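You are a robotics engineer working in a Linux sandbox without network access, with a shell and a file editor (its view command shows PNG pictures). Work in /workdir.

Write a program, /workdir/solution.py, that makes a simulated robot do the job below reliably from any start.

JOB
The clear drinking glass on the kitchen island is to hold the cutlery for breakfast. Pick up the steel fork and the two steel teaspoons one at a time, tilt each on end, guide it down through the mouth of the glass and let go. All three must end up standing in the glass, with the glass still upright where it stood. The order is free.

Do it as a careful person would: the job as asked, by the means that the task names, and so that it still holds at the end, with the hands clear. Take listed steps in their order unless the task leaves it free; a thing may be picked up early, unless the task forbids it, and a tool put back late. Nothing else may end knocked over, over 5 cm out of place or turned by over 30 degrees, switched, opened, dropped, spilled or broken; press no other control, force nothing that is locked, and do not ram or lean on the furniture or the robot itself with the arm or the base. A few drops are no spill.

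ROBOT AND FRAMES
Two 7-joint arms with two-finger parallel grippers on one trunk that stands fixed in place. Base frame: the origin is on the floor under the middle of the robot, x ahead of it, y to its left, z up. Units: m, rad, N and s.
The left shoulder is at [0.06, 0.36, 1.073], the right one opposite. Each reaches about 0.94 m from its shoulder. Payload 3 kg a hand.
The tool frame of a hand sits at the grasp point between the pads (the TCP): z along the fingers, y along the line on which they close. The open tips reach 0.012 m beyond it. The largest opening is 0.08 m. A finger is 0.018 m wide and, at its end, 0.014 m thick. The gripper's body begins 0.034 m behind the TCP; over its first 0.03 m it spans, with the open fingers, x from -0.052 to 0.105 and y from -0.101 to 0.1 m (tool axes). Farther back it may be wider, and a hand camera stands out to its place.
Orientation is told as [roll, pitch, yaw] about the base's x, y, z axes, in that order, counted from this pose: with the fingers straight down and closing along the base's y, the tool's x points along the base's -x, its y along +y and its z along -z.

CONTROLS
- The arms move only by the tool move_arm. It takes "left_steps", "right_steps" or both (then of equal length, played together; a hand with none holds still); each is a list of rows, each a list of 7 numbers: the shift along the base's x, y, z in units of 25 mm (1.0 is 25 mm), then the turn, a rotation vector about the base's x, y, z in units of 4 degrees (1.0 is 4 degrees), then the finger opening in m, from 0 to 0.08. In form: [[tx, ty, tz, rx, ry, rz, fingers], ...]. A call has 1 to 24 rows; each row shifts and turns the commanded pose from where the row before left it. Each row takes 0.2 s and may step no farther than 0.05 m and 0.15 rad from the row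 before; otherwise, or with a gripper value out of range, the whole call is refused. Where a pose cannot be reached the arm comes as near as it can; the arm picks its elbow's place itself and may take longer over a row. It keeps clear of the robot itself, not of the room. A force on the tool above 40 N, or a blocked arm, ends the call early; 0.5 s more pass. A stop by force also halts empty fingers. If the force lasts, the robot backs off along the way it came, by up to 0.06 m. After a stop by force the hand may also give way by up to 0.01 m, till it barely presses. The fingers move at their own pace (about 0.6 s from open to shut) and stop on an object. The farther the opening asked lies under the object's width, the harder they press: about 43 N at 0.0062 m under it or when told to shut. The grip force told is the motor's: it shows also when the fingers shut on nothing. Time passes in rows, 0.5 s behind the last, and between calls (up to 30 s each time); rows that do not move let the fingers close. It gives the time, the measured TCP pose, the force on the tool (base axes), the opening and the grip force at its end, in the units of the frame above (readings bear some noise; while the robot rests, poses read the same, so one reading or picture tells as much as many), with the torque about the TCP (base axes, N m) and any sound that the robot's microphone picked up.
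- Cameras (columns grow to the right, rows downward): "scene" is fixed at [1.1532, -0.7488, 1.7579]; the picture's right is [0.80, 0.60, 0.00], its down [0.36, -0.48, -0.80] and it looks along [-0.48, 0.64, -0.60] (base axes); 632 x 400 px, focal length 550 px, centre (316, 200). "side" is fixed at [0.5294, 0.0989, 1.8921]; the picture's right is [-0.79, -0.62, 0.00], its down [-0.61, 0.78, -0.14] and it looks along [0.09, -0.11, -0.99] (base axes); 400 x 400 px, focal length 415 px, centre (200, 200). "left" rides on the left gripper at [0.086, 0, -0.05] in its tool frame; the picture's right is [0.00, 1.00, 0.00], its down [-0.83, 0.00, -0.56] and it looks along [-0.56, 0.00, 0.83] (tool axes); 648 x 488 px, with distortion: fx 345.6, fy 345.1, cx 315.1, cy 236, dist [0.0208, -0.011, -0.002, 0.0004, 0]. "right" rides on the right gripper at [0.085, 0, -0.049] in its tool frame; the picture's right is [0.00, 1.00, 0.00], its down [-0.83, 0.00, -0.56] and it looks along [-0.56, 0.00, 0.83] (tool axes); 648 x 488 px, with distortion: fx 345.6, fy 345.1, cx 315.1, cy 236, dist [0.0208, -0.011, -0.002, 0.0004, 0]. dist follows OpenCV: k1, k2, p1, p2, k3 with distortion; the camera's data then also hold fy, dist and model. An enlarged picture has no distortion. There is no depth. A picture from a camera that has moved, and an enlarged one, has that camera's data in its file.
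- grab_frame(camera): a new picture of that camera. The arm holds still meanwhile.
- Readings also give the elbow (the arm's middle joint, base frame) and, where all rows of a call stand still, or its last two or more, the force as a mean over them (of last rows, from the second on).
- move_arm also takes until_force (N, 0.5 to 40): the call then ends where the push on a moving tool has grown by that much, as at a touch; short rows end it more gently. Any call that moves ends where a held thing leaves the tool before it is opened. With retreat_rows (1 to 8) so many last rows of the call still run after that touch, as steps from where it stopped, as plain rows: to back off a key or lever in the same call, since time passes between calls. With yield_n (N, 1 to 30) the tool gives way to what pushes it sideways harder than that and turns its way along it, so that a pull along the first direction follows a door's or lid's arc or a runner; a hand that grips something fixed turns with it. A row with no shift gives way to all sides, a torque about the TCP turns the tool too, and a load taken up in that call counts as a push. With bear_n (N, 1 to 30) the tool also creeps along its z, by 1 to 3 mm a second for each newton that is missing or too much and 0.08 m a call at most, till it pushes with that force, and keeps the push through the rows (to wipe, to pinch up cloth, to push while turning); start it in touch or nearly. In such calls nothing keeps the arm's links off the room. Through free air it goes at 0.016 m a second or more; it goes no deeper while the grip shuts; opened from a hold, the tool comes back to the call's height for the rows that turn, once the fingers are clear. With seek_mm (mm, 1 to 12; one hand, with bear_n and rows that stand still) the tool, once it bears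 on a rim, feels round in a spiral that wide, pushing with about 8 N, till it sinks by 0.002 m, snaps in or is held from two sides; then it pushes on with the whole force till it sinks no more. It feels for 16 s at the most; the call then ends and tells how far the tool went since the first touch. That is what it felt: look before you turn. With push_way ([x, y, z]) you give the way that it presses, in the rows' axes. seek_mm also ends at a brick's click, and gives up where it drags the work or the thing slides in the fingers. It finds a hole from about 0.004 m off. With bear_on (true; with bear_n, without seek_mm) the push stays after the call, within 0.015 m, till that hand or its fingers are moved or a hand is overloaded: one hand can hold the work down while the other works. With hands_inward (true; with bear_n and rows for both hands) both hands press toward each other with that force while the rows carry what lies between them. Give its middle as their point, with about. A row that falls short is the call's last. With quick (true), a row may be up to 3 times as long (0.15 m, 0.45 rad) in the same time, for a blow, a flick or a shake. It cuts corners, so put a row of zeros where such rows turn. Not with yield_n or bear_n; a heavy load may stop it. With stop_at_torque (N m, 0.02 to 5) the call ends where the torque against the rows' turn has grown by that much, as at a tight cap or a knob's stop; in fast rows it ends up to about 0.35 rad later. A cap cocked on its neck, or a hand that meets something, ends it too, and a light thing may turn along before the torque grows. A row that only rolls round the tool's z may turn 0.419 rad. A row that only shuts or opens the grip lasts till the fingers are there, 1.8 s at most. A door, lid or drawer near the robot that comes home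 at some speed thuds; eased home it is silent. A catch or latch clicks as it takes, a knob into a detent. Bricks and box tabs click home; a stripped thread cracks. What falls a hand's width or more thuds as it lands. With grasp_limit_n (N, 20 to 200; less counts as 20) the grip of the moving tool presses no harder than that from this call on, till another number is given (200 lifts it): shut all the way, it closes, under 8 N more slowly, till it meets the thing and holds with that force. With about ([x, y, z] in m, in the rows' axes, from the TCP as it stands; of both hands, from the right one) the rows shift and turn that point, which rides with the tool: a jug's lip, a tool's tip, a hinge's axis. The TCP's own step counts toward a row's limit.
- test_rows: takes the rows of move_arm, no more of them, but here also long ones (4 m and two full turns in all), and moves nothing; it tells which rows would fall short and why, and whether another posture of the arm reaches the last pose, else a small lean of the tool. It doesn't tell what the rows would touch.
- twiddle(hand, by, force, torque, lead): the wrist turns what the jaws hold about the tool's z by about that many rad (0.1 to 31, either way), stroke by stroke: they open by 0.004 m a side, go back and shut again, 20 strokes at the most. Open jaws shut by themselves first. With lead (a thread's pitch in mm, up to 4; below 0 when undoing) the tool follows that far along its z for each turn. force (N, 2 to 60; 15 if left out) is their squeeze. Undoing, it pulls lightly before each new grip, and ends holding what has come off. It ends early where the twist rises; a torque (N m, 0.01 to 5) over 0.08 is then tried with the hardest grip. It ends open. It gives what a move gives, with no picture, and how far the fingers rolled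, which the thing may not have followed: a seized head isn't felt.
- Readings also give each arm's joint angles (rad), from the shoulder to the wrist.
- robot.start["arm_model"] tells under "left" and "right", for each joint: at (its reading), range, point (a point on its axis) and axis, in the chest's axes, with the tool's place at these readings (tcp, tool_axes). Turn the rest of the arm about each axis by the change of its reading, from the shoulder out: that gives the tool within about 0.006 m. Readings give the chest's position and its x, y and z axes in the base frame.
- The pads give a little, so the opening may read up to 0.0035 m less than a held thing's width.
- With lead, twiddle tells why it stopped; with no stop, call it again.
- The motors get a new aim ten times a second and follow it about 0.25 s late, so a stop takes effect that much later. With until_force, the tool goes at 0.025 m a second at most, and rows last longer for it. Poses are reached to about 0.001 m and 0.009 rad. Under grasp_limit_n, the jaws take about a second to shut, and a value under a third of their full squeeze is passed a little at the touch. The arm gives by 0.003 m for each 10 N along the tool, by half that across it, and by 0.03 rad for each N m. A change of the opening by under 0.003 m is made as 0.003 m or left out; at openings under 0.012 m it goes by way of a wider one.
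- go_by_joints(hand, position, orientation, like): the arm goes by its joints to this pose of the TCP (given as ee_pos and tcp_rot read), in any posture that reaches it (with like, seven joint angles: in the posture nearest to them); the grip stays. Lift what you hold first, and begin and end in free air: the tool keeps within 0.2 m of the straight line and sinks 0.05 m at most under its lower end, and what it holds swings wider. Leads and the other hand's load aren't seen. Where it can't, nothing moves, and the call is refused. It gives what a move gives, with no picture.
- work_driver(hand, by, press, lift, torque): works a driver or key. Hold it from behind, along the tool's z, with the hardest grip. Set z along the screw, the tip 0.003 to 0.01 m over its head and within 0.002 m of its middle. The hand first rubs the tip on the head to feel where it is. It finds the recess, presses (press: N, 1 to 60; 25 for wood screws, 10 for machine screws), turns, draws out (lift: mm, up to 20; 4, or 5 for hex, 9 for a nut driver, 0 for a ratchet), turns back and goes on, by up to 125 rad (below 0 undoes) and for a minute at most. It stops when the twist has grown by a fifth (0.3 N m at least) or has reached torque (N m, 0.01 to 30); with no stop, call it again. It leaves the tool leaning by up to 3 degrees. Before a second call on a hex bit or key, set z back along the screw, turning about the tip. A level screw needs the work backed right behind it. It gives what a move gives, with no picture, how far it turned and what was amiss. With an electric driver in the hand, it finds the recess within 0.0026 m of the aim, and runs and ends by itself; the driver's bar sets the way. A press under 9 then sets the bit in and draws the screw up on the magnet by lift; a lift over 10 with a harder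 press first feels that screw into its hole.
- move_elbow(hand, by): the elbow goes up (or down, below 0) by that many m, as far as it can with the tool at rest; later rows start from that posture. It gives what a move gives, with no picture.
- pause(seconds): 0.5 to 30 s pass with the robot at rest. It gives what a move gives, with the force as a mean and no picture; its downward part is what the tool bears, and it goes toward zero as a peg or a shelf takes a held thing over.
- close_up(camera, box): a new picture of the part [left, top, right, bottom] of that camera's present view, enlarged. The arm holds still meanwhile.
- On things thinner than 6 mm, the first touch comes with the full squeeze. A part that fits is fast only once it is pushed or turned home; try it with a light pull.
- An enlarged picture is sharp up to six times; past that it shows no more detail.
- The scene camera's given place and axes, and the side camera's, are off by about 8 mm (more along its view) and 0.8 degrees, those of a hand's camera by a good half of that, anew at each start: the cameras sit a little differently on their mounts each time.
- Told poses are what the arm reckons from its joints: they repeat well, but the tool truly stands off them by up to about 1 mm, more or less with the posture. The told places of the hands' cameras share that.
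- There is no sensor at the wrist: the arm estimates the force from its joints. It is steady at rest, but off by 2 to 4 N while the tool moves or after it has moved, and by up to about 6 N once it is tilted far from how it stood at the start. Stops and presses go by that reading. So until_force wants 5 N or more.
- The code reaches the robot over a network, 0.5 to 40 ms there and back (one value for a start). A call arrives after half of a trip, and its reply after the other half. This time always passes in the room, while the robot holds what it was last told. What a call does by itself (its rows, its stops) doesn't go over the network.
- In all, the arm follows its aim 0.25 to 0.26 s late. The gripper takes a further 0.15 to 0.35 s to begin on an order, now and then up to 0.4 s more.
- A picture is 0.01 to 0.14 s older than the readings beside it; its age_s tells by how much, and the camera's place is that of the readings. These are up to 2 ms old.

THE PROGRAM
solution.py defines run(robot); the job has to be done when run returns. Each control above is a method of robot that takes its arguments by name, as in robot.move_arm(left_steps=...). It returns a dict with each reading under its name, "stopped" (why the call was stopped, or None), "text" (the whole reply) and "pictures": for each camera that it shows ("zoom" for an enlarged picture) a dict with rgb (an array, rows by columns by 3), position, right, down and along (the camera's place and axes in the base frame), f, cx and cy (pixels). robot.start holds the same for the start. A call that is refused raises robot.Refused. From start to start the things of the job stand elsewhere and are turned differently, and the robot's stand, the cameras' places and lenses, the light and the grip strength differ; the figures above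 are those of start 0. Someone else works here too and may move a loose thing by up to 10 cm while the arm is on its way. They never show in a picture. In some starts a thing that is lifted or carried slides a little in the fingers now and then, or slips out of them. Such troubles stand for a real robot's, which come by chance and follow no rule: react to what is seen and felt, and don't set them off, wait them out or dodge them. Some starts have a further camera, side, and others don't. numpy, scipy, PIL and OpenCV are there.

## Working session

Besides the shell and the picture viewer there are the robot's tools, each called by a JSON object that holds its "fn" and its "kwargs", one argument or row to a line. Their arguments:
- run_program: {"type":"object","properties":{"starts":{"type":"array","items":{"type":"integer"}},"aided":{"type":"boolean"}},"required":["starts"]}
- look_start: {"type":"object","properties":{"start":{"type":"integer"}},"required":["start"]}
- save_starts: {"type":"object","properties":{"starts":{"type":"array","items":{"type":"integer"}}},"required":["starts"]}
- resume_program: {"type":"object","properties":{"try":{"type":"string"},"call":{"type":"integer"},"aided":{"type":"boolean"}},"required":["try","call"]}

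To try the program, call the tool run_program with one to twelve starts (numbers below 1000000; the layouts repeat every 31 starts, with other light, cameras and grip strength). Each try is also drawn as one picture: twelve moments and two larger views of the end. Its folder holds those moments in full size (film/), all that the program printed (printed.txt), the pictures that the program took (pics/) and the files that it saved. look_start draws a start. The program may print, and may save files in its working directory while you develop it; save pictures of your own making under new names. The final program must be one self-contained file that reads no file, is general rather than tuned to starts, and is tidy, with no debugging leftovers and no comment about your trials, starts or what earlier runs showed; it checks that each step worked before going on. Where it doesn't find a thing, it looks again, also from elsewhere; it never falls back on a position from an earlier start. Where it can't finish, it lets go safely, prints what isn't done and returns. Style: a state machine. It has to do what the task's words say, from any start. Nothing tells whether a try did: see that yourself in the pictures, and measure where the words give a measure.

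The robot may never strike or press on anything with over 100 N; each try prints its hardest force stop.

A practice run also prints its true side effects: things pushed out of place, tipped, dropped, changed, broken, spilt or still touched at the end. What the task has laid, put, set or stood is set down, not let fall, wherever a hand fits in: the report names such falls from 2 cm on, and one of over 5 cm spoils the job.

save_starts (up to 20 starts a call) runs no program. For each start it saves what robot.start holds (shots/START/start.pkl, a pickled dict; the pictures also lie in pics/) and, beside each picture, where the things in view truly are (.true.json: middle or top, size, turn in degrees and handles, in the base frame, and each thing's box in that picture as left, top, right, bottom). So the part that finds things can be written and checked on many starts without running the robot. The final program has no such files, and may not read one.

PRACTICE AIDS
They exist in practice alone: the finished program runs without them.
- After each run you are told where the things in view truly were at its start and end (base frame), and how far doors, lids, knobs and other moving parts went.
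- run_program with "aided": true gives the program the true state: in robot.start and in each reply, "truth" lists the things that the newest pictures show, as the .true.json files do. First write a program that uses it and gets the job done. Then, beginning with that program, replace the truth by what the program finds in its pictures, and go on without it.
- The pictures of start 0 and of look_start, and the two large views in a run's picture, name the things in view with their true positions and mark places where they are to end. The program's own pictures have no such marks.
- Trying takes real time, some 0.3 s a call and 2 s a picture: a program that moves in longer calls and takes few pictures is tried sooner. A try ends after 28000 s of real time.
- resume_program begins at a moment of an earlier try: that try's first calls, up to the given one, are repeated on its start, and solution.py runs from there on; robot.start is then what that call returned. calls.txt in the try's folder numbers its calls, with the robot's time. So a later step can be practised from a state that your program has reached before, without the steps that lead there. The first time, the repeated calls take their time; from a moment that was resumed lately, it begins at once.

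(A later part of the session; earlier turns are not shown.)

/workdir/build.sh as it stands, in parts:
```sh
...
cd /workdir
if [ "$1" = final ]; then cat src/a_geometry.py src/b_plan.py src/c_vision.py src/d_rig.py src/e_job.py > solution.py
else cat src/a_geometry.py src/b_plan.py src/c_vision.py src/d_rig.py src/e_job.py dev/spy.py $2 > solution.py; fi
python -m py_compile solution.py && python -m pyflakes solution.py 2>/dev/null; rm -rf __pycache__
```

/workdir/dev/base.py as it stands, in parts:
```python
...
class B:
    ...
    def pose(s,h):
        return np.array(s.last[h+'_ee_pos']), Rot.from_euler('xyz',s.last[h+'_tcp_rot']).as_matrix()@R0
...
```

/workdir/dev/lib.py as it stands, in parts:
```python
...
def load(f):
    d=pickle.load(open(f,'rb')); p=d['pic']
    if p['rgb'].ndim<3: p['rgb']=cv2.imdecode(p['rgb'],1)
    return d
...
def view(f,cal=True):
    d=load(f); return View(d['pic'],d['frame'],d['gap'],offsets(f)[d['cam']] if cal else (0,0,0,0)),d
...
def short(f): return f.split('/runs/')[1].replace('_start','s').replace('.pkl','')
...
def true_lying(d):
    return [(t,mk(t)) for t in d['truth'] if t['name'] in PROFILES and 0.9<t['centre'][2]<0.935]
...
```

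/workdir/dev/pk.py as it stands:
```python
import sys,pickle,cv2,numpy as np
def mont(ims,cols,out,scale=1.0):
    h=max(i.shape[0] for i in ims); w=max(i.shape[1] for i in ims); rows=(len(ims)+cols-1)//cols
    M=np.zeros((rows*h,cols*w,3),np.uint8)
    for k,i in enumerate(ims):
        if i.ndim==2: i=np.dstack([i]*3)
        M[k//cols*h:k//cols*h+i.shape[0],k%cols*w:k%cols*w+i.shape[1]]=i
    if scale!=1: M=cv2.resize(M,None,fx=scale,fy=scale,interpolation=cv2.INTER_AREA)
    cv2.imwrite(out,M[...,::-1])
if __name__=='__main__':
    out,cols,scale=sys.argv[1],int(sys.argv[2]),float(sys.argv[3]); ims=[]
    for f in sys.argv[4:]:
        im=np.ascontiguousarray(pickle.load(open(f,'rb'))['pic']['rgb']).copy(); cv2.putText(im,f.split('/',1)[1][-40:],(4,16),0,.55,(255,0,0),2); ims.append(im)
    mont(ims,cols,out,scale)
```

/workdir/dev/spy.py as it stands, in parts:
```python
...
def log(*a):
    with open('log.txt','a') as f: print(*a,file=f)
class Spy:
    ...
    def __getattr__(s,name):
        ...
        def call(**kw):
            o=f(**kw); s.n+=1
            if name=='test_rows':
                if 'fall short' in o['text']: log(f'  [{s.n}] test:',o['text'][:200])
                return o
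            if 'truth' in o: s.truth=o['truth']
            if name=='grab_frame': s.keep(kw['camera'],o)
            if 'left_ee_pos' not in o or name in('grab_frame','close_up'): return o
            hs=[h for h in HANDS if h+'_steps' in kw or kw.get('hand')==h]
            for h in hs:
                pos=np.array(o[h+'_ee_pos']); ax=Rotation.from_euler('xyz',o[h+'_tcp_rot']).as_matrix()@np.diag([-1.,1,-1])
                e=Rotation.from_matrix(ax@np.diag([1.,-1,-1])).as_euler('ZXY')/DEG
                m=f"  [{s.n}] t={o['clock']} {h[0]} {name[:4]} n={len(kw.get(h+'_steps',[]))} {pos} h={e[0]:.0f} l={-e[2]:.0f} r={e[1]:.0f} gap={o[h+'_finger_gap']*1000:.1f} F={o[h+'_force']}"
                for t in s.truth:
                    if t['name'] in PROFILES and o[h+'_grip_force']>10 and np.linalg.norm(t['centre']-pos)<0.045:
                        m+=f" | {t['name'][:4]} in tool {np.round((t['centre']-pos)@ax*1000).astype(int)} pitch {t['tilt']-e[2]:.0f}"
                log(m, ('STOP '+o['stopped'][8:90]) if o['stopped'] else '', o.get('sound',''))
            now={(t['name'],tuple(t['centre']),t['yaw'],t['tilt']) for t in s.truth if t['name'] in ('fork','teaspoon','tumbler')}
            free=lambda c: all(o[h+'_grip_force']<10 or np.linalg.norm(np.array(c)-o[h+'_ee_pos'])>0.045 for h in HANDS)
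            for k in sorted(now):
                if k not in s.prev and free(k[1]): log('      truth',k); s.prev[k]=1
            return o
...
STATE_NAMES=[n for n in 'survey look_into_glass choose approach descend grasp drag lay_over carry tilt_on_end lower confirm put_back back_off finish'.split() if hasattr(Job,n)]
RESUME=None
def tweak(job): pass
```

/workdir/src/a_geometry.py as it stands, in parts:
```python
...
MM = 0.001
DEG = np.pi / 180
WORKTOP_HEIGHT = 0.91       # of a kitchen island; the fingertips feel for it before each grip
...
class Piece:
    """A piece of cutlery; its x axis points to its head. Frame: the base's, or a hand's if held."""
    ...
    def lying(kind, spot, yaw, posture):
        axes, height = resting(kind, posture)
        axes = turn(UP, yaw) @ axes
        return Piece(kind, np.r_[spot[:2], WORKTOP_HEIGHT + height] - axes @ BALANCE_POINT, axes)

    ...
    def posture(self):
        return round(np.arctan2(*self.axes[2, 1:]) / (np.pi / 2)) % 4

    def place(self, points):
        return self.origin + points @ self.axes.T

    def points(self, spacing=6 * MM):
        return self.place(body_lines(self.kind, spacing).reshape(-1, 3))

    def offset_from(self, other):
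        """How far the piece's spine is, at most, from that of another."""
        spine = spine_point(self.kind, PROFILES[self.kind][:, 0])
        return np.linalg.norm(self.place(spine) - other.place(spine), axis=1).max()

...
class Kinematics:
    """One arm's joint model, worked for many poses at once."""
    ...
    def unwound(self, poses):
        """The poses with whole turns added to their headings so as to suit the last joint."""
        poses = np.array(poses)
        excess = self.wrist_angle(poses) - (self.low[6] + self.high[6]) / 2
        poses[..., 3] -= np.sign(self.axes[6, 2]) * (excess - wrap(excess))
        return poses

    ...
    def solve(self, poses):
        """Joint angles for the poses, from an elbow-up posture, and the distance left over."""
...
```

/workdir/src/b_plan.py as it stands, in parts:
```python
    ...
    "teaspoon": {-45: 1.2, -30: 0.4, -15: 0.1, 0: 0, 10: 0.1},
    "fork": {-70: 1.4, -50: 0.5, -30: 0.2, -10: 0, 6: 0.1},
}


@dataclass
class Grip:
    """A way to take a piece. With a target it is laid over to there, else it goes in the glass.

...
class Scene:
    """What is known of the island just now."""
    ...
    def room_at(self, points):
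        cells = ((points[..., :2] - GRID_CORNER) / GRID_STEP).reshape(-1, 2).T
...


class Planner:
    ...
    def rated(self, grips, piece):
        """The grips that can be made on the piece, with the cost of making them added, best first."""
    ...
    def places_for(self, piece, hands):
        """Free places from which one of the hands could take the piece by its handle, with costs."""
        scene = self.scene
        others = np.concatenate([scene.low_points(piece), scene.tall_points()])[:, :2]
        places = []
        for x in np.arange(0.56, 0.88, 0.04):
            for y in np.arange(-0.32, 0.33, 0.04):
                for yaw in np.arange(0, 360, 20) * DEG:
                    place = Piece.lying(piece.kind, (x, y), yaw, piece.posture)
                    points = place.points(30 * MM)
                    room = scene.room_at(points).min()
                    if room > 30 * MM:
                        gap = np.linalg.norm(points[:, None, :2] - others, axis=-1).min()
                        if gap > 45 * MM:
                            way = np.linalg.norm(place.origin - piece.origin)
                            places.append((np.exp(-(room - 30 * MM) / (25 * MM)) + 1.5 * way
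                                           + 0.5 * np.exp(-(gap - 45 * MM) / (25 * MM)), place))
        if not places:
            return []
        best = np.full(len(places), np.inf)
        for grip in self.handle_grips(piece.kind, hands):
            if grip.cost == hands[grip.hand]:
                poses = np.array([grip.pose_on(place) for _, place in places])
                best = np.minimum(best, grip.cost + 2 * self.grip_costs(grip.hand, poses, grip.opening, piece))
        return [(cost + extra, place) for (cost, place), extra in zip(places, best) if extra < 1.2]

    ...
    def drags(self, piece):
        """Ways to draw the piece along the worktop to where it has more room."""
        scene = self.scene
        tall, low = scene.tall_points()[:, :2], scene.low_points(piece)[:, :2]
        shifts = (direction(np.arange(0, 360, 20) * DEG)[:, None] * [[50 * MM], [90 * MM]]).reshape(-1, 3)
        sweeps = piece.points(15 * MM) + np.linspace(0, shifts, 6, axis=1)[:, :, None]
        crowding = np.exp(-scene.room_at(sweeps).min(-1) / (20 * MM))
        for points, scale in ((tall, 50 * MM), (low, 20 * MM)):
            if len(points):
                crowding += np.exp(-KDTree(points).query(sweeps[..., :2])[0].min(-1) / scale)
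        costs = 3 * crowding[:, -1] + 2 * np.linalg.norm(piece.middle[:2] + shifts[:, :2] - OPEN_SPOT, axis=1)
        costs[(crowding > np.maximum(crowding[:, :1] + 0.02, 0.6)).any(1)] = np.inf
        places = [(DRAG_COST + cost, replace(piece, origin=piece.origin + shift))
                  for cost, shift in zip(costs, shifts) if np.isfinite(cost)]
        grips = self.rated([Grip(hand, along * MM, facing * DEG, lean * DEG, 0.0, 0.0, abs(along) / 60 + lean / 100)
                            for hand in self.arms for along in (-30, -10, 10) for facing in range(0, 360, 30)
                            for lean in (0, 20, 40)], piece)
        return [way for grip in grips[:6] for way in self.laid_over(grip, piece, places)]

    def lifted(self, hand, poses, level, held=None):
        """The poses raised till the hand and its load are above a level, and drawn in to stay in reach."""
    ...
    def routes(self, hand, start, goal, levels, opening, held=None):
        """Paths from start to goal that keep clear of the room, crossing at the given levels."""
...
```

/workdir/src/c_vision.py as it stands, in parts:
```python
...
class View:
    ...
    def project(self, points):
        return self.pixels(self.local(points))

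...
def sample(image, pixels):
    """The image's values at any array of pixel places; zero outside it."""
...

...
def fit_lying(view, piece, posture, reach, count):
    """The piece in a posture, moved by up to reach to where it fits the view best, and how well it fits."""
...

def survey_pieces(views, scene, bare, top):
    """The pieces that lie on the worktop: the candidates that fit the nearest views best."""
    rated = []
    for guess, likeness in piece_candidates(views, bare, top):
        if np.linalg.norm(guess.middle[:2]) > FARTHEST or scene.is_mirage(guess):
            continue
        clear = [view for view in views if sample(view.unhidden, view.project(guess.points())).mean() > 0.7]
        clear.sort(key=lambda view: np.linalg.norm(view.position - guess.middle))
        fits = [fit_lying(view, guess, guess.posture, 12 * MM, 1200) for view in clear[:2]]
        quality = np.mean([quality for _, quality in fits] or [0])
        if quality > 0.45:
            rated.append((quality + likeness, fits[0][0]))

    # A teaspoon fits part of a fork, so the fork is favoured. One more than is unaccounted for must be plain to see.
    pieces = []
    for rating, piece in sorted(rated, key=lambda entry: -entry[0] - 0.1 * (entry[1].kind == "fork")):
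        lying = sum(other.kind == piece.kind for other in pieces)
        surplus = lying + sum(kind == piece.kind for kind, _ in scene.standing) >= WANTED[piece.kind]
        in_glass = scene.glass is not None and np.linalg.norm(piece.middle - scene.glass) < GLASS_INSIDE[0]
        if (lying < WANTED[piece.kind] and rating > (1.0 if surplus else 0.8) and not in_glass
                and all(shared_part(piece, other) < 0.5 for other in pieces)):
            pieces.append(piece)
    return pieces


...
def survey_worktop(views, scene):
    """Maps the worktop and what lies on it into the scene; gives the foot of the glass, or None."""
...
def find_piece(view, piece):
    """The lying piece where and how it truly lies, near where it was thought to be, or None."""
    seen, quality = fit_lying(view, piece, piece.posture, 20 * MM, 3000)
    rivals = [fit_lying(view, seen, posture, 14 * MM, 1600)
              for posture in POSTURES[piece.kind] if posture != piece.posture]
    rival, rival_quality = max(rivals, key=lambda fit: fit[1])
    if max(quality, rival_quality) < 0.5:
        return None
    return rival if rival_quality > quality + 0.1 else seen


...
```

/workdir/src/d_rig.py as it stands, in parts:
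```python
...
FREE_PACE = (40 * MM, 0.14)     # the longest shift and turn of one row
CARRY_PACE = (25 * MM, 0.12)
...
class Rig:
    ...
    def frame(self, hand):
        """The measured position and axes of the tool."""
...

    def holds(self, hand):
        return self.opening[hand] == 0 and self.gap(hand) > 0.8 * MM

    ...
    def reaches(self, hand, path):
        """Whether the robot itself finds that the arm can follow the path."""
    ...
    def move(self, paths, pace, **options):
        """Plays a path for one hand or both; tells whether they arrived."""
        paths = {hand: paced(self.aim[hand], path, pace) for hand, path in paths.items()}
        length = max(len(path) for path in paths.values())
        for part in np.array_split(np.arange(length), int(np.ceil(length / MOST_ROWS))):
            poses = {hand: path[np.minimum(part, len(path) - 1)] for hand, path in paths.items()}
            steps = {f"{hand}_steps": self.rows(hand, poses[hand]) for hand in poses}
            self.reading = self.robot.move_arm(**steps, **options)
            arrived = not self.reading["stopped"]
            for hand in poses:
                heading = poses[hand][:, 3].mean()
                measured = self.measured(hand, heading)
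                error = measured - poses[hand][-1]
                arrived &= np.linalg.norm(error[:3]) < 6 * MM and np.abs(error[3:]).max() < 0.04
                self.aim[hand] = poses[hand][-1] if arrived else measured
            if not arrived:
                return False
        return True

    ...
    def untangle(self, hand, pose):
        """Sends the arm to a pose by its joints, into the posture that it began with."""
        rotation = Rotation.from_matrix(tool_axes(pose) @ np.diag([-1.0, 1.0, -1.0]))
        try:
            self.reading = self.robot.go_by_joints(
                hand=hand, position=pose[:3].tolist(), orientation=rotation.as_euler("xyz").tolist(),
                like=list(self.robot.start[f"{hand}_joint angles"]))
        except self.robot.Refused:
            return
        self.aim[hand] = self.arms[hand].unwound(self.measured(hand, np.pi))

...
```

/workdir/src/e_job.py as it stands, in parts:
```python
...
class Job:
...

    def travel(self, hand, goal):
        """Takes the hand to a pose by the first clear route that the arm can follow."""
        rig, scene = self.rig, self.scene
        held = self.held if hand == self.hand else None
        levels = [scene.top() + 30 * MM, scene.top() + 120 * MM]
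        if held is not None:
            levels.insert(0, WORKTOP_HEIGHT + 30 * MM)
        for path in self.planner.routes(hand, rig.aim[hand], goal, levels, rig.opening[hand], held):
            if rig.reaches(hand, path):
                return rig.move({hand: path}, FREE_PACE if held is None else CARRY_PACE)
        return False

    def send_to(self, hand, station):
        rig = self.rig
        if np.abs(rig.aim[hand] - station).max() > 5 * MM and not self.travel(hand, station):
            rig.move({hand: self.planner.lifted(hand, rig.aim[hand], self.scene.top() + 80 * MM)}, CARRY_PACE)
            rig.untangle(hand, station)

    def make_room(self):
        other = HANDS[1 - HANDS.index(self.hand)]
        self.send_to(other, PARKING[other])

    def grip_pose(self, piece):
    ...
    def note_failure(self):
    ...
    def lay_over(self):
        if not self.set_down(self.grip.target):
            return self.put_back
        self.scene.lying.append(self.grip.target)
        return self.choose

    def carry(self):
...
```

```bash
cd /workdir; cat > dev/lg.sh <<'E'
#!/bin/sh
grep "STATE approach\|truth\|STATE put_back\|STATE lower\|STATE drag\|STATE back_off\|STATE look\|STATE fin\|STOP\|CHAOS" /workdir/runs/$1/log.txt | grep -v "as was asked" | sed 's/STOP in row.*hand): /!/; s/F=\[[^]]*\]//; s/  */ /g; s/STATE //; s/teaspoon/sp/; s/\(\.[0-9][0-9][0-9]\)[0-9]*/\1/g; s/truth//' | cut -c1-${2:-130}
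E
dev/lg.sh 012_start11 | tail -42; echo; dev/lg.sh 012_start23 | tail -30
```

```text
back_off 
  ('sp', (0.668, -0.292, 0.918), 13.0, 177)
  ('sp', (0.668, -0.291, 0.918), 13.0, 176)
approach sp [ 0.815 -0.217] 134 P0 right s=0 f=180 l=20 r=0 c=0.66 o=24 -> [ 0.799 -0.284] 80
 [154] t=238.5 r move n=9 [ 0.814 -0.242 0.961] h=-60 l=20 r=0 gap=0.0 !the held thing left the tool; the commanded pose is now th
  ('sp', (0.818, -0.227, 0.917), 130.0, 5)
put_back 
back_off 
approach sp [ 0.816 -0.225] 129 P0 right s=0 f=180 l=20 r=0 c=0.63 o=24 -> [ 0.799 -0.284] 80
  ('sp', (0.798, -0.287, 0.917), 81.0, 5)
approach sp [ 0.663 -0.292] 16 P0 right s=-24 f=0 l=34 r=0 c=1.02 o=28 
 [194] t=303.6 r move n=17 [ 0.693 -0.149 1.058] h=-104 l=11 r=0 gap=0.0 !the held thing left the tool; the commanded pose is now 
  ('sp', (0.68, -0.144, 0.917), -123.0, 10)
put_back 
back_off 
  ('sp', (0.681, -0.144, 0.917), -123.0, 13)
approach sp [ 0.677 -0.142] -123 P0 right s=0 f=0 l=0 r=0 c=1.07 o=24 -> [ 0.720 -0.275] -100
  ('sp', (0.721, -0.275, 0.917), -102.0, 13)
approach sp [ 0.796 -0.285] 79 P0 right s=-24 f=0 l=34 r=0 c=0.03 o=28 
lower 
  ('sp', (0.749, 0.015, 0.977), -151.0, 54)
approach sp [ 0.717 -0.273] -102 P0 right s=-24 f=0 l=34 r=0 c=0.03 o=28 
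lower 
  ('sp', (0.752, 0.007, 0.978), -163.0, 54)
  ('sp', (0.752, 0.019, 0.98), -150.0, 57)
approach fork [0.791 0.226] -39 P0 left s=-25 f=0 l=34 r=0 c=1.24 o=28 
CHAOS drop fork [0.764 0.178 0.944] [161. -40. 20.]
  ('fork', (0.834, 0.182, 0.921), -175.0, 0)
back_off 
approach fork [0.829 0.181] -175 P0 left s=-10 f=180 l=20 r=0 c=0.98 o=24 -> [0.760 0.244] -100
 [323] t=512.2 l move n=18 [0.812 0.198 0.968 ] h=15 l=15 r=0 gap=0.0 !the held thing left the tool; the commanded pose is now the
  ('fork', (0.828, 0.177, 0.921), -172.0, 0)
put_back 
back_off 
approach fork [0.822 0.177] -172 P0 left s=-10 f=180 l=20 r=0 c=1.19 o=24 -> [0.760 0.244] -100
  ('fork', (0.761, 0.243, 0.921), -100.0, 0)
approach fork [0.761 0.245] -100 P0 left s=-25 f=0 l=34 r=0 c=0.19 o=28 
CHAOS drop fork [0.769 0.126 0.971] [134. -60. 5.]
  ('fork', (0.834, 0.038, 0.924), 133.0, 3)
back_off 
  ('fork', (0.835, 0.037, 0.921), 133.0, 0)
finish 

approach fork [0.795 0.078] 20 P0 left s=-10 f=0 l=20 r=0 c=0.27 o=24 -> [0.795 0.078] 20
approach fork [0.795 0.078] 20 P0 left s=-10 f=0 l=20 r=0 c=0.27 o=24 -> [0.795 0.078] 20
approach fork [0.795 0.078] 20 P0 left s=-10 f=0 l=20 r=0 c=0.27 o=24 -> [0.795 0.078] 20
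approach fork [0.795 0.078] 20 P0 left s=-10 f=0 l=20 r=0 c=0.27 o=24 -> [0.795 0.078] 20
approach fork [0.795 0.078] 20 P0 left s=-10 f=0 l=20 r=0 c=0.27 o=24 -> [0.795 0.078] 20
  ('fork', (0.795, 0.078, 0.921), 19.0, 0)
approach fork [0.795 0.078] 20 P0 left s=-10 f=0 l=20 r=0 c=0.27 o=24 -> [0.795 0.078] 20
approach fork [0.795 0.078] 20 P0 left s=-10 f=0 l=20 r=0 c=0.27 o=24 -> [0.795 0.078] 20
approach fork [0.795 0.078] 20 P0 left s=-10 f=0 l=20 r=0 c=0.27 o=24 -> [0.795 0.078] 20
 [772] t=1077.1 l move n=3 [0.790 0.075 0.934] h=20 l=20 r=-0 gap=0.0 | fork in tool [ 1 1 15] pitch 20 !the held thing left the t
put_back 
back_off 
  ('fork', (0.797, 0.077, 0.921), 21.0, 0)
approach fork [0.791 0.077] 21 P0 left s=-10 f=0 l=20 r=0 c=0.28 o=24 -> [0.795 0.078] 20
approach fork [0.795 0.078] 20 P0 left s=-10 f=0 l=20 r=0 c=0.27 o=24 -> [0.795 0.078] 20
approach fork [0.795 0.078] 20 P0 left s=-10 f=0 l=20 r=0 c=0.27 o=24 -> [0.795 0.078] 20
  ('fork', (0.797, 0.079, 0.921), 20.0, 0)
approach fork [0.795 0.078] 20 P0 left s=-10 f=0 l=20 r=0 c=0.27 o=24 -> [0.795 0.078] 20
  ('fork', (0.797, 0.078, 0.921), 20.0, 0)
approach fork [0.795 0.078] 20 P0 left s=-10 f=0 l=20 r=0 c=0.27 o=24 -> [0.795 0.078] 20
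approach fork [0.795 0.078] 20 P0 left s=-10 f=0 l=20 r=0 c=0.27 o=24 -> [0.795 0.078] 20
 [881] t=1227.5 l move n=3 [0.790 0.076 0.934] h=20 l=21 r=0 gap=0.0 | fork in tool [ 0 3 15] pitch 21 !the held thing left the to
put_back 
back_off 
  ('fork', (0.8, 0.064, 0.921), 26.0, 0)
approach fork [0.795 0.065] 27 P0 right s=-25 f=0 l=34 r=0 c=0.06 o=28 
CHAOS drop fork [0.87 0.002 0.923] [216. -40. 9.]
  ('fork', (0.94, 0.042, 0.921), -144.0, 0)
back_off 
finish 
```

```bash
cd /workdir && for s in 16 14 19 12; do echo == $s; dev/lg.sh 012_start$s | tail -9; done; echo; dev/lg.sh 012_start23 | grep -n "fork" | head -16
```

```text
== 16
  ('sp', (0.762, 0.056, 0.977), -95.0, 131)
  ('fork', (0.732, 0.028, 1.051), 30.0, 79)
  ('sp', (0.762, 0.056, 0.977), -94.0, 131)
  ('sp', (0.769, 0.056, 0.977), -159.0, 132)
  ('fork', (0.715, 0.011, 1.03), 37.0, 50)
  ('sp', (0.769, 0.062, 0.981), -82.0, 112)
  ('sp', (0.775, 0.062, 0.982), -175.0, 122)
look_into_glass 
finish 
== 14
approach fork [0.846 0.189] 137 P0 left s=6 f=0 l=-15 r=0 c=1.51 o=24 -> [0.759 0.315] 80
  ('fork', (0.76, 0.316, 0.921), 80.0, 0)
approach fork [0.759 0.315] 80 P0 left s=-25 f=0 l=34 r=0 c=0.52 o=28 
lower 
  ('fork', (0.722, 0.061, 1.017), -140.0, 52)
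  ('sp', (0.704, 0.033, 0.979), -155.0, 125)
  ('sp', (0.707, 0.029, 0.977), -155.0, 130)
  ('tumbler', (0.691, 0.026, 0.956), -126.0, 0)
finish 
== 19
  ('fork', (0.765, 0.371, 0.921), -82.0, 0)
approach fork [0.762 0.372] -81 P0 left s=-25 f=0 l=34 r=0 c=0.52 o=28 
lower 
  ('sp', (0.711, 0.067, 0.977), 178.0, 123)
  ('sp', (0.713, 0.07, 0.976), -142.0, 131)
  ('fork', (0.73, 0.084, 1.019), -153.0, 52)
  ('sp', (0.713, 0.07, 0.976), 171.0, 132)
  ('sp', (0.717, 0.073, 0.979), -124.0, 127)
finish 
== 12
  ('fork', (0.719, 0.322, 0.94), -81.0, 174)
  ('fork', (0.719, 0.322, 0.915), -80.0, 174)
  ('fork', (0.719, 0.322, 0.912), -80.0, 175)
approach fork [0.719 0.326] -80 P2 left s=-25 f=0 l=34 r=0 c=0.02 o=28 
lower 
  ('fork', (0.769, 0.019, 1.0), 123.0, 135)
  ('sp', (0.768, 0.05, 0.978), -160.0, 55)
  ('sp', (0.769, 0.059, 0.98), -147.0, 57)
finish 

1:  ('fork', (0.787, 0.161, 0.921), -120.0, 0)
40:approach fork [0.782 0.162] -119 P0 left s=-10 f=0 l=20 r=0 c=1.15 o=24 -> [0.795 0.078] 20
41:  ('fork', (0.792, 0.077, 0.921), 20.0, 0)
42:approach fork [0.795 0.078] 20 P0 right s=-25 f=0 l=34 r=0 c=0.04 o=28 
43:approach fork [0.795 0.078] 20 P0 right s=-25 f=0 l=34 r=0 c=0.04 o=28 
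44:approach fork [0.795 0.078] 20 P0 right s=-38 f=0 l=34 r=0 c=0.23 o=28 
45:approach fork [0.795 0.078] 20 P0 right s=-38 f=0 l=34 r=0 c=0.23 o=28 
46:approach fork [0.795 0.078] 20 P0 right s=-50 f=0 l=34 r=0 c=0.63 o=28 
47:approach fork [0.795 0.078] 20 P0 right s=-50 f=0 l=34 r=0 c=0.63 o=28 
48:approach fork [0.795 0.078] 20 P0 left s=-10 f=0 l=20 r=0 c=0.27 o=24 -> [0.795 0.078] 20
49:  ('fork', (0.795, 0.079, 0.921), 20.0, 0)
50:approach fork [0.795 0.078] 20 P0 left s=-10 f=0 l=20 r=0 c=0.27 o=24 -> [0.795 0.078] 20
51:  ('fork', (0.795, 0.078, 0.921), 20.0, 0)
52:approach fork [0.795 0.078] 20 P0 left s=-10 f=0 l=20 r=0 c=0.27 o=24 -> [0.795 0.078] 20
53:  ('fork', (0.796, 0.078, 0.921), 20.0, 0)
54:approach fork [0.795 0.078] 20 P0 left s=-10 f=0 l=20 r=0 c=0.27 o=24 -> [0.795 0.078] 20
```

```bash
cd /workdir && n=$(grep -n "P0 right s=-25 f=0 l=34 r=0 c=0.04" runs/012_start23/log.txt | head -1 | cut -d: -f1); sed -n "$((n-3)),$((n+10))p" runs/012_start23/log.txt | cut -c1-260; grep -h "test:" runs/012*/log.txt | cut -c1-200 | sed 's/\[[0-9]*\]//' | sed 's/[0-9.]\+/N/g' | sort | uniq -c | sort -rn | head -5; echo; dev/lg.sh 012_start16 | tail -32 | head -24
```

```text
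      truth ('fork', (0.792, 0.077, 0.921), 20.0, 0)
  [233] t=368.9 l move n=4 [0.7894 0.0769 0.9658] h=20 l=20 r=0 gap=24.6 F=[-1.1, 0.5, -0.1]  
STATE choose 
STATE approach fork [0.795 0.078] 20 P0 right s=-25 f=0 l=34 r=0 c=0.04 o=28 
  [235] t=375.3 l move n=22 [0.4205 0.4807 1.3397] h=152 l=-0 r=0 gap=24.6 F=[-0.3, 0.3, -0.2]  
  [237] t=378.7 r move n=14 [ 0.6114 -0.1826  1.1995] h=-59 l=18 r=0 gap=27.9 F=[0.4, 0.0, -1.3]  
  [238] t=381.4 r move n=13 [0.7487 0.0315 1.0985] h=8 l=32 r=0 gap=27.9 F=[-0.3, -1.4, 0.5]  
STATE choose 
STATE approach fork [0.795 0.078] 20 P0 right s=-25 f=0 l=34 r=0 c=0.04 o=28 
  [239] test: right hand would fall short: row 2, 3, 4 (row 2: joint 1 at its end (1 is at the shoulder); short by 0.016 m and 0.07 rad; another posture of the arm reaches the last pose)
  [240] test: right hand would fall short: row 15, 16, 17 (row 15: joint 1 at its end (1 is at the shoulder); short by 0.019 m and 0.07 rad; another posture of the arm reaches the last pose)
  [241] test: right hand would fall short: row 18, 19, 20 (row 18: joint 1 at its end (1 is at the shoulder); short by 0.017 m and 0.052 rad; another posture of the arm reaches the last pose)
  [242] test: right hand would fall short: row 1, 2, 3, 4, 5, 6, 7 (row 1: joint 1 at its end (1 is at the shoulder); short by 0.013 m and 0.0 rad; another posture of the arm reaches the last pose)
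  [243] test: right hand would fall short: row 1, 2, 3, 16, 17, 18, 19 (row 1: joint 1 at its end (1 is at the shoulder); short by 0.013 m and 0.0 rad; another posture of the arm reaches the last pose)
     10    test: left hand would fall short: row N, N (row N: joint N, N at its end (N is at the shoulder); short by N m and N rad; another posture of the arm reaches the last pose)
      6    test: right hand would fall short: row N, N, N (row N: joint N at its end (N is at the shoulder); short by N m and N rad; another posture of the arm reaches the last pose)
      6    test: right hand would fall short: row N, N (row N: joint N at its end (N is at the shoulder); short by N m and N rad; another posture of the arm reaches the last pose)
      5    test: right hand would fall short: row N, N, N, N, N, N, N (row N: joint N at its end (N is at the shoulder); short by N m and N rad; another posture of the arm reaches the last pose)
      4    test: right hand would fall short: row N, N, N, N (row N: joint N at its end (N is at the shoulder); short by N m and N rad; another posture of the arm reaches the last pose)

  ('sp', (0.769, 0.053, 0.98), -108.0, 95)
approach fork [0.668 0.155] -6 P0 right s=-25 f=0 l=34 r=0 c=0.02 o=28 
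CHAOS drop fork [0.752 0.133 0.956] [209. -75. 6.]
  ('fork', (0.743, 0.115, 1.004), 30.0, 114)
back_off 
  ('fork', (0.713, 0.098, 0.988), 31.0, 134)
  ('fork', (0.674, 0.073, 0.912), 31.0, 175)
approach fork [0.665 0.07 ] 35 P0 right s=-25 f=0 l=34 r=0 c=0.24 o=28 
 [206] t=346.1 r move n=23 [0.599 0.021 1.004] h=14 l=-0 r=-0 gap=0.0 !the held thing left the tool; the commanded pose is now the
  ('fork', (0.59, 0.017, 0.91), 30.0, 174)
put_back 
back_off 
approach fork [0.587 0.017] 32 P0 right s=-25 f=0 l=34 r=0 c=0.08 o=28 
CHAOS drop fork [0.64 0.046 0.92 ] [197. -44. 13.]
  ('fork', (0.636, 0.053, 1.006), -80.0, 85)
back_off 
  ('fork', (0.636, 0.05, 1.007), -77.0, 88)
  ('fork', (0.666, -0.066, 0.912), 104.0, 175)
approach fork [ 0.663 -0.072] 107 P0 right s=-25 f=0 l=34 r=0 c=0.02 o=28 
lower 
  ('sp', (0.763, 0.056, 0.977), -95.0, 131)
  ('sp', (0.769, 0.055, 0.977), -159.0, 132)
  ('fork', (0.743, 0.034, 1.054), 28.0, 87)
  ('sp', (0.762, 0.056, 0.977), -95.0, 131)
```

```bash
cd /workdir/dev && cat > t_post.py <<'E'
from lib import *
import multiprocessing as mp
def one(f):
    v,d=view(f); g=Piece(*d['piece'][:3]); tl=[(t,p) for t,p in true_lying(d) if p.kind==g.kind]
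    if not tl: return None
    t,p=min(tl,key=lambda e:np.linalg.norm(e[1].middle-g.middle))
    if np.linalg.norm(p.middle-g.middle)>.02: return None
    q=[fit_lying(v,g,k,.02,3000)[1] for k in (0,2)]
    return (g.kind,p.posture,d['state'],round(np.degrees(np.arcsin(v.frame[1][2,0]))),q[0],q[1],short(f))
if __name__=='__main__':
    fs=[]; 
    for r in sorted(glob.glob('/workdir/runs/012_start*')):
        seen=set()
        for f in sorted(glob.glob(r+'/*_approach_*.pkl')+glob.glob(r+'/*_descend_*.pkl')):
            d=pickle.load(open(f,'rb')); k=(d['state'],tuple(np.round(d['piece'][1][:2],2)))
            if k not in seen: seen.add(k); fs.append(f)
    print(len(fs))
    with mp.Pool(2) as P: R=[r for r in P.map(one,fs) if r]
    pickle.dump(R,open('post.pk','wb'))
    import collections
    G=collections.defaultdict(list)
    for r in R: G[r[:3]+(r[3]>27,)].append(r[5]-r[4])
    for k in sorted(G): print(k,len(G[k]),np.round(np.percentile(G[k],[0,10,50,90,100]),2))
E
OMP_NUM_THREADS=1 OPENBLAS_NUM_THREADS=1 python t_post.py
```

```text
281
('fork', 0, 'approach', False) 14 [-0.1  -0.09 -0.06 -0.03 -0.02]
('fork', 0, 'approach', True) 33 [-0.1  -0.09 -0.07  0.01  0.03]
('fork', 0, 'descend', False) 14 [-0.34 -0.18 -0.08  0.05  0.05]
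('fork', 0, 'descend', True) 28 [-0.21 -0.17 -0.13 -0.05  0.01]
('fork', 2, 'approach', False) 3 [0.08 0.08 0.09 0.12 0.13]
('fork', 2, 'approach', True) 17 [0.01 0.04 0.06 0.09 0.11]
('fork', 2, 'descend', False) 2 [0.01 0.02 0.05 0.08 0.09]
('fork', 2, 'descend', True) 16 [-0.06 -0.05  0.03  0.06  0.08]
('teaspoon', 0, 'approach', False) 16 [-0.13 -0.09 -0.04 -0.    0.02]
('teaspoon', 0, 'approach', True) 50 [-0.07 -0.04 -0.02  0.    0.02]
('teaspoon', 0, 'descend', False) 17 [-0.15 -0.11 -0.03  0.04  0.07]
('teaspoon', 0, 'descend', True) 45 [-0.14 -0.11 -0.03  0.01  0.04]
('teaspoon', 2, 'approach', False) 1 [-0.04 -0.04 -0.04 -0.04 -0.04]
('teaspoon', 2, 'approach', True) 9 [-0.03 -0.03 -0.02  0.01  0.03]
('teaspoon', 2, 'descend', False) 1 [0.01 0.01 0.01 0.01 0.01]
('teaspoon', 2, 'descend', True) 9 [-0.06 -0.05 -0.02  0.    0.01]
```

```bash
cd /workdir/dev && cat > t_post2.py <<'E'
from lib import *
import multiprocessing as mp
def one(a):
    fs,idx=a
    vs=[view(f) for f in fs]; out=[]
    tl=true_lying(vs[0][1])
    for i in idx:
        t,p=tl[i]; q=[]
        for v,d in vs:
            if sample(v.unhidden,v.project(p.points())).mean()<.7: continue
            q.append([fit_lying(v,p,k,.012,2400)[1] for k in (0,2)])
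        if q: out.append((p.kind,p.posture,np.array(q),short(fs[0])))
    return out
if __name__=='__main__':
    jobs=[]
    for r in sorted(glob.glob('/workdir/runs/012_start*')):
        seen=set(); fs=sorted(glob.glob(r+'/*_survey_*.pkl'))
        for i in range(0,len(fs),2):
            d=pickle.load(open(fs[i],'rb')); idx=[]
            for j,(t,p) in enumerate(true_lying(d)):
                k=tuple(np.round(t['centre'][:2],2))
                if k not in seen: seen.add(k); idx.append(j)
            if idx: jobs.append((fs[i:i+2],idx))
    with mp.Pool(2) as P: R=sum(P.map(one,jobs),[])
    import collections
    G=collections.defaultdict(list)
    for r in R: G[r[:2]].append((r[2][:,1]-r[2][:,0]).mean())
    for k in sorted(G): print(k,len(G[k]),np.round(np.percentile(G[k],[0,10,25,50,75,90,100]),2))
E
OMP_NUM_THREADS=1 OPENBLAS_NUM_THREADS=1 python t_post2.py
```

```text
('fork', 0) 36 [-0.32 -0.27 -0.25 -0.2  -0.15 -0.13 -0.1 ]
('fork', 2) 14 [0.09 0.1  0.13 0.14 0.17 0.23 0.25]
('teaspoon', 0) 62 [-0.22 -0.17 -0.13 -0.09 -0.04 -0.02  0.01]
('teaspoon', 2) 9 [-0.02 -0.    0.01  0.02  0.04  0.06  0.07]
```

```bash
cd /workdir && python - <<'E'
def sub(f,a,b):
    s=open(f).read(); assert s.count(a)==1,(f,a,s.count(a)); open(f,'w').write(s.replace(a,b))
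c='src/c_vision.py'
sub(c,"""        fits = [fit_lying(view, guess, guess.posture, 12 * MM, 1200) for view in clear[:2]]
        quality = np.mean([quality for _, quality in fits] or [0])
        if quality > 0.45:
            rated.append((quality + likeness, fits[0][0]))
""","""        piece, quality = fit_in_views(clear[:2], guess, guess.posture)
        if guess.posture == 0 and quality > 0.3:
            over, over_quality = fit_in_views(clear[:2], piece, 2)
            if over_quality > quality + 0.02:
                piece, quality = over, over_quality
        if quality > 0.45:
            rated.append((quality + likeness, piece))
""")
sub(c,'''def survey_pieces(views, scene, bare, top):
''','''def fit_in_views(views, guess, posture):
    """The piece in a posture as the first of the views shows it, and how well it fits them all."""
    fits = [fit_lying(view, guess, posture, 12 * MM, 1600) for view in views] or [(guess, 0.0)]
    return fits[0][0], np.mean([quality for _, quality in fits])


def survey_pieces(views, scene, bare, top):
''')
sub(c,"rival_quality > quality + 0.1 else","rival_quality > quality + 0.12 else")
E
cd dev && cat >> lib.py <<'E'
def rebuild(run,k=-1):
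    fs=sorted(glob.glob(f'/workdir/runs/{run}/*_survey_*.pkl')); fs=[fs[i:i+2] for i in range(0,len(fs),2)][k]
    vs=[view(f) for f in fs]; d=vs[0][1]; s=pickle.load(open(f'/workdir/runs/{run}/000_start.pk','rb'))
    sc=Scene(); sc.glass=d['glass']; sc.standing=d['standing']; g=survey_worktop([v for v,_ in vs],sc)
    if sc.glass is None: sc.glass=g
    arms={h:Kinematics(s['arm_model'][h],np.array(s['chest position']),np.array(s['chest axes'])) for h in ('left','right')}
    return sc,Planner(arms,sc),vs
def gs(g): return f'{g.hand} s={g.along*1000:.0f} f={g.facing/DEG:.0f} l={g.lean/DEG:.0f} r={g.roll/DEG:.0f} o={g.opening*1000:.0f} c={g.cost:.2f} '+(f'-> {np.round(g.target.origin[:2],3)} {g.target.yaw/DEG:.0f}' if g.target else '')
E
cat > t_hard.py <<'E'
from lib import *
for run in ('012_start11','012_start23'):
    sc,pl,vs=rebuild(run); p=sc.lying[0]; print(run,p.kind,p.origin,p.yaw/DEG,p.posture,sc.standing,'room',sc.room_at(p.points()).min())
    t=time.time()
    grips=pl.rated([Grip(hand, along * MM, facing * DEG, lean * DEG, 0.0, 0.0,0) for hand in pl.arms for along in (-85,-60,-30,-10,10,40,60) for facing in range(0,360,30) for lean in (-45,-30,0,20,40,55)],p)
    print(len(grips),time.time()-t); [print('  ',gs(g)) for g in grips[:8]]
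    print([gs(g) for g in pl.drags(p)])
E
python t_hard.py
```

```text
012_start11 fork [0.82817473 0.03483496 0.91012317] 132.70231131873305 0 [('teaspoon', np.float64(0.1475355269446292)), ('teaspoon', np.float64(0.6459236833108831))] room 0.1287938741291456
2 0.4147815704345703
   left s=60 f=300 l=-30 r=0 o=0 c=1.66 
   left s=60 f=330 l=-30 r=0 o=0 c=1.98 
[]
012_start23 fork [0.93422988 0.04527306 0.91012317] -144.37511697584813 0 [('teaspoon', np.float64(0.2190628000287053)), ('teaspoon', np.float64(0.5724014831834212))] room 0.12227842036514172
4 0.4404635429382324
   left s=60 f=120 l=40 r=0 o=0 c=0.45 
   left s=40 f=120 l=40 r=0 o=0 c=0.71 
   left s=60 f=150 l=40 r=0 o=0 c=1.30 
   right s=60 f=150 l=40 r=0 o=0 c=1.33 
[]
```

```bash
cd /workdir && python - <<'E'
def sub(f,a,b):
    s=open(f).read(); assert s.count(a)==1,(f,a,s.count(a)); open(f,'w').write(s.replace(a,b))
b='src/b_plan.py'; d='src/d_rig.py'; e='src/e_job.py'
sub(b,'''    "fork": {-70: 1.4, -50: 0.5, -30: 0.2, -10: 0, 6: 0.1},
}
''','''    "fork": {-70: 1.4, -50: 0.5, -30: 0.2, -10: 0, 6: 0.1},
}
DRAG_GRIPS = {
    "teaspoon": {-55: 0.9, -30: 0.5, -10: 0.2, 10: 0.1, 45: 0.8},
    "fork": {-80: 1.3, -30: 0.5, -10: 0.2, 10: 0.1, 58: 1.0},
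}
''')
sub(b,'''        grips = self.rated([Grip(hand, along * MM, facing * DEG, lean * DEG, 0.0, 0.0, abs(along) / 60 + lean / 100)
                            for hand in self.arms for along in (-30, -10, 10) for facing in range(0, 360, 30)
                            for lean in (0, 20, 40)], piece)
''','''        grips = self.rated([Grip(hand, along * MM, facing * DEG, lean * DEG, 0.0, 0.0, cost + abs(lean) / 100)
                            for along, cost in DRAG_GRIPS[piece.kind].items() for hand in self.arms
                            for facing in range(0, 360, 20) for lean in (-30, 0, 20, 40, 50)], piece)
''')
sub(b,'''                    if room > 30 * MM:
''','''                    if room > 30 * MM and place.offset_from(piece) > 35 * MM:
''')
sub(d,'''        """Sends the arm to a pose by its joints, into the posture that it began with."""
''','''        """Sends the arm to a pose by its joints, into the elbow-up posture that the plans count on."""
''')
sub(d,'''like=list(self.robot.start[f"{hand}_joint angles"]))''','''like=self.arms[hand].solve(pose[None])[0][0].tolist())''')
sub(e,'''    def travel(self, hand, goal):
        """Takes the hand to a pose by the first clear route that the arm can follow."""
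        rig, scene = self.rig, self.scene
        held = self.held if hand == self.hand else None
        levels = [scene.top() + 30 * MM, scene.top() + 120 * MM]
        if held is not None:
            levels.insert(0, WORKTOP_HEIGHT + 30 * MM)
        for path in self.planner.routes(hand, rig.aim[hand], goal, levels, rig.opening[hand], held):
            if rig.reaches(hand, path):
                return rig.move({hand: path}, FREE_PACE if held is None else CARRY_PACE)
        return False

    def send_to(self, hand, station):
        rig = self.rig
        if np.abs(rig.aim[hand] - station).max() > 5 * MM and not self.travel(hand, station):
            rig.move({hand: self.planner.lifted(hand, rig.aim[hand], self.scene.top() + 80 * MM)}, CARRY_PACE)
            rig.untangle(hand, station)
''','''    def travel(self, hand, goal):
        """Takes the hand to a pose by a clear route; if the arm cannot follow one, from a fresh posture."""
        rig, planner, top = self.rig, self.planner, self.scene.top()
        held = self.held if hand == self.hand else None
        pace = FREE_PACE if held is None else CARRY_PACE
        levels = [WORKTOP_HEIGHT + 30 * MM] * (held is not None) + [top + 30 * MM, top + 120 * MM]
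        for fresh_posture in (False, True):
            if fresh_posture:
                here, there = planner.lifted(hand, [rig.aim[hand], goal], top + 120 * MM, held)
                if not rig.move({hand: here}, pace) and rig.was_stopped():
                    return False
                rig.untangle(hand, there)
            paths = planner.routes(hand, rig.aim[hand], goal, levels, rig.opening[hand], held)
            path = next((path for path in paths if rig.reaches(hand, path)), None)
            if path is not None and (rig.move({hand: path}, pace) or rig.was_stopped()):
                return not rig.was_stopped()
        return False

    def send_to(self, hand, station):
        if np.abs(self.rig.aim[hand] - station).max() > 5 * MM:
            self.travel(hand, station)
''')
sub(d,'''    def holds(self, hand):
''','''    def was_stopped(self):
        return bool(self.reading["stopped"])

    def holds(self, hand):
''')
sub(d,'arrived = not self.reading["stopped"]','arrived = not self.was_stopped()')
sub(e,'''            return self.put_back
        self.scene.lying.append(self.grip.target)
''','''            return self.put_back
        self.note_failure()
        self.scene.lying.append(self.grip.target)
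''')
sub('dev/spy.py','''F={o[h+'_force']}"''','''F={o[h+'_force']}"+(f" J={o[h+'_joint angles']} ik={np.round(s.job.rig.arms[h].solve(s.job.rig.arms[h].unwound(np.r_[pos,e[0]*DEG,-e[2]*DEG,e[1]*DEG])[None])[0][0],2)}" if JOINTS and s.job else '')''')
sub('dev/spy.py','RESUME=None\n','RESUME=None; JOINTS=False\n')
E
cat > dev/x.py <<'E'
RESUME='012_start23'; JOINTS=True
def tweak(job):
    job.scene.standing=[('teaspoon',0.2),('teaspoon',0.57)]
    job.scene.glass=np.array([.949,-.112,.91])
E
./build.sh dev dev/x.py; python -c "
import pickle;s=pickle.load(open('runs/012_start23/000_start.pk','rb'));print(s['arm_model']['right']['range'])"
```

```text
[[-2.86234, 2.86234], [-1.72788, 1.72788], [-2.86234, 2.86234], [0.10472, 3.03687], [-2.86234, 2.86234], [-0.57596, 3.12414], [-3.64774, 2.07694]]
```

{"fn": "resume_program", "kwargs": {
  "try": "012_start23",
  "call": 233,
  "aided": true
}}

```text
start 23: the program ran to its end; ended at 436 s after 45 calls; force stops 0; side effects: none; picture: runs/013_start23/film.png
truly, at the start (base frame, m): fork middle [0.787, 0.161, 0.921], turned -120.0 degrees; tumbler middle [0.949, -0.112, 0.956], turned 68.0 degrees; teaspoon middle [0.819, -0.164, 0.917], turned -100.0 degrees; teaspoon middle [0.765, -0.317, 0.917], turned 162.0 degrees
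truly, at the end (base frame, m): fork middle [0.98, -0.107, 1.001], turned -165.0 degrees; tumbler middle [0.949, -0.112, 0.956], turned 69.0 degrees; teaspoon middle [0.965, -0.09, 0.985], turned -171.0 degrees; teaspoon middle [0.978, -0.102, 0.988], turned -132.0 degrees
truly, parts that move: island middle top drawer slides from 0 (shut) to 360 (open) mm: 0 at the start, 0 to 0 on the way, 0 at the end; island middle second drawer slides from 0 (shut) to 360 (open) mm: 0 at the start, 0 to 0 on the way, 0 at the end; island right drawer slides from 0 (shut) to 360 (open) mm: 0 at the start, 0 to 0 on the way, 0 at the end; island left drawer slides from 0 (shut) to 360 (open) mm: 0 at the start, 0 to 0 on the way, 0 at the end; kitchen scale tare button slides from 0 (shut) to 2 (open) mm: -0 at the start, -0 to -0 on the way, -0 at the end
Done: the fork and both teaspoons stand in the glass.
```

```bash
cd /workdir && grep -v "as was asked" runs/013_start23/log.txt | sed 's/F=\[[^]]*\]//; s/  */ /g' | cut -c1-200 | head -24
```

```text
STATE survey 
 [2] t=371.8 r move n=9 [ 0.5702 -0.1902 1.3407] h=180 l=-4 r=0 gap=19.9 J=[1.447, -0.054, -1.073, 1.412, -0.073, 1.693, 0.363] ik=[ 0.33 -0.03 0. 1.41 -0.02 1.69 0.33] 
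 truth ('fork', (0.792, 0.077, 0.921), 20.0, 0)
 truth ('teaspoon', (0.95, -0.11, 0.985), -164.0, 118)
 truth ('teaspoon', (0.964, -0.109, 0.978), -165.0, 56)
 truth ('tumbler', (0.949, -0.112, 0.956), 68.0, 0)
 [4] t=375.1 l move n=13 [0.6926 0.1271 1.1932] h=90 l=10 r=-0 gap=20.6 J=[0.213, 0.476, 0.279, 1.098, -0.276, 1.655, -1.114] ik=[ 0.41 0.46 -0.01 1.11 -0.15 1.64 -1.18] 
 [5] t=378.4 l move n=13 [0.5697 0.1904 1.3407] h=-180 l=-4 r=0 gap=20.6 J=[0.161, -0.033, 0.164, 1.424, -0.016, 1.681, 0.326] ik=[ 0.33 -0.03 0. 1.43 -0.02 1.68 0.33] 
STATE choose 
STATE approach fork [0.786 0.077] 20 P0 right s=-25 f=0 l=34 r=0 c=0.03 o=28 
 [9] t=389.5 l move n=9 [0.4187 0.48 1.3396] h=151 l=-0 r=0 gap=20.6 J=[0.028, -0.492, -0.237, 1.848, -0.106, 1.773, -0.703] ik=[-0.32 -0.47 -0. 1.85 0.01 1.77 -0.83] 
 [11] t=393.3 r move n=16 [ 0.6727 -0.0527 1.2008] h=-73 l=16 r=0 gap=27.9 J=[1.016, 0.637, -0.806, 1.002, 0.164, 1.672, -1.534] ik=[ 0.56 0.52 -0.02 1. -0.26 1.68 -1.34] 
 [12] t=396.8 r move n=15 [0.7623 0.0676 1.0401] h=21 l=34 r=-0 gap=27.9 J=[0.833, 0.688, -0.358, 1.403, 0.166, 0.506, -3.005] ik=[ 0.6 0.65 -0.06 1.41 -0.15 0.5 -2.82] 
STATE descend 
 [14] t=398.9 r move n=6 [0.7682 0.0669 0.9508] h=20 l=34 r=-0 gap=27.9 J=[0.808, 0.82, -0.328, 1.414, 0.201, 0.367, -3.007] ik=[ 0.62 0.79 -0.09 1.42 -0.16 0.36 -2.79] 
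STATE grasp 
 [16] t=400.4 r move n=3 [0.7669 0.0689 0.9296] h=20 l=34 r=-0 gap=27.9 J=[0.803, 0.852, -0.316, 1.414, 0.197, 0.335, -3.0] ik=[ 0.62 0.82 -0.1 1.42 -0.16 0.33 -2.78] 
 [18] t=403.3 r move n=1 [0.7665 0.0685 0.9266] h=20 l=34 r=-0 gap=27.9 J=[0.799, 0.855, -0.312, 1.415, 0.194, 0.33, -2.998] ik=[ 0.62 0.83 -0.1 1.42 -0.16 0.33 -2.78] 
 [19] t=404.5 r move n=1 [0.7664 0.0685 0.9265] h=20 l=34 r=-0 gap=8.0 J=[0.799, 0.855, -0.311, 1.415, 0.194, 0.33, -2.998] ik=[ 0.62 0.83 -0.1 1.42 -0.16 0.33 -2.78] | fork in tool [19 1 20] pitch 34
 [20] t=405.6 r move n=3 [0.7665 0.0681 0.9576] h=20 l=34 r=-0 gap=8.0 J=[0.801, 0.805, -0.316, 1.417, 0.173, 0.377, -2.99] ik=[ 0.62 0.78 -0.09 1.42 -0.16 0.38 -2.79] | fork in tool [19 0 20] pitch 3
STATE carry 
 [22] t=410.4 r move n=17 [ 0.7693 -0.0438 1.0484] h=-61 l=2 r=0 gap=8.0 J=[0.641, 0.937, -0.485, 0.759, 0.344, 1.499, -1.761] ik=[ 0.43 0.89 -0.01 0.78 -0.04 1.47 -1.64] | fork in tool [21 1 20] pitc
 [23] t=414.3 r move n=16 [ 0.8358 -0.1235 1.1246] h=-139 l=-28 r=0 gap=8.0 J=[0.674, 0.717, -0.658, 1.152, 0.756, 1.025, -0.764] ik=[ 0.23 0.62 0.05 1.19 0.22 0.9 -0.56] | fork in tool [21 0 20] pitc
STATE tilt_on_end 
```

{"fn": "resume_program", "kwargs": {
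  "try": "012_start23",
  "call": 238,
  "aided": true
}}

```text
start 23: the program ran to its end; ended at 488 s after 66 calls; force stops 0; side effects: none; picture: runs/014_start23/film.png
truly, at the start (base frame, m): fork middle [0.787, 0.161, 0.921], turned -120.0 degrees; tumbler middle [0.949, -0.112, 0.956], turned 68.0 degrees; teaspoon middle [0.819, -0.164, 0.917], turned -100.0 degrees; teaspoon middle [0.765, -0.317, 0.917], turned 162.0 degrees
truly, at the end (base frame, m): fork middle [0.981, -0.11, 1.001], turned -168.0 degrees; tumbler middle [0.949, -0.112, 0.956], turned 69.0 degrees; teaspoon middle [0.962, -0.094, 0.982], turned -167.0 degrees; teaspoon middle [0.974, -0.096, 0.986], turned 163.0 degrees
truly, parts that move: island middle top drawer slides from 0 (shut) to 360 (open) mm: 0 at the start, 0 to 0 on the way, 0 at the end; island middle second drawer slides from 0 (shut) to 360 (open) mm: 0 at the start, 0 to 0 on the way, 0 at the end; island left drawer slides from 0 (shut) to 360 (open) mm: 0 at the start, 0 to 0 on the way, 0 at the end
Done: the fork and both teaspoons stand in the glass.
```

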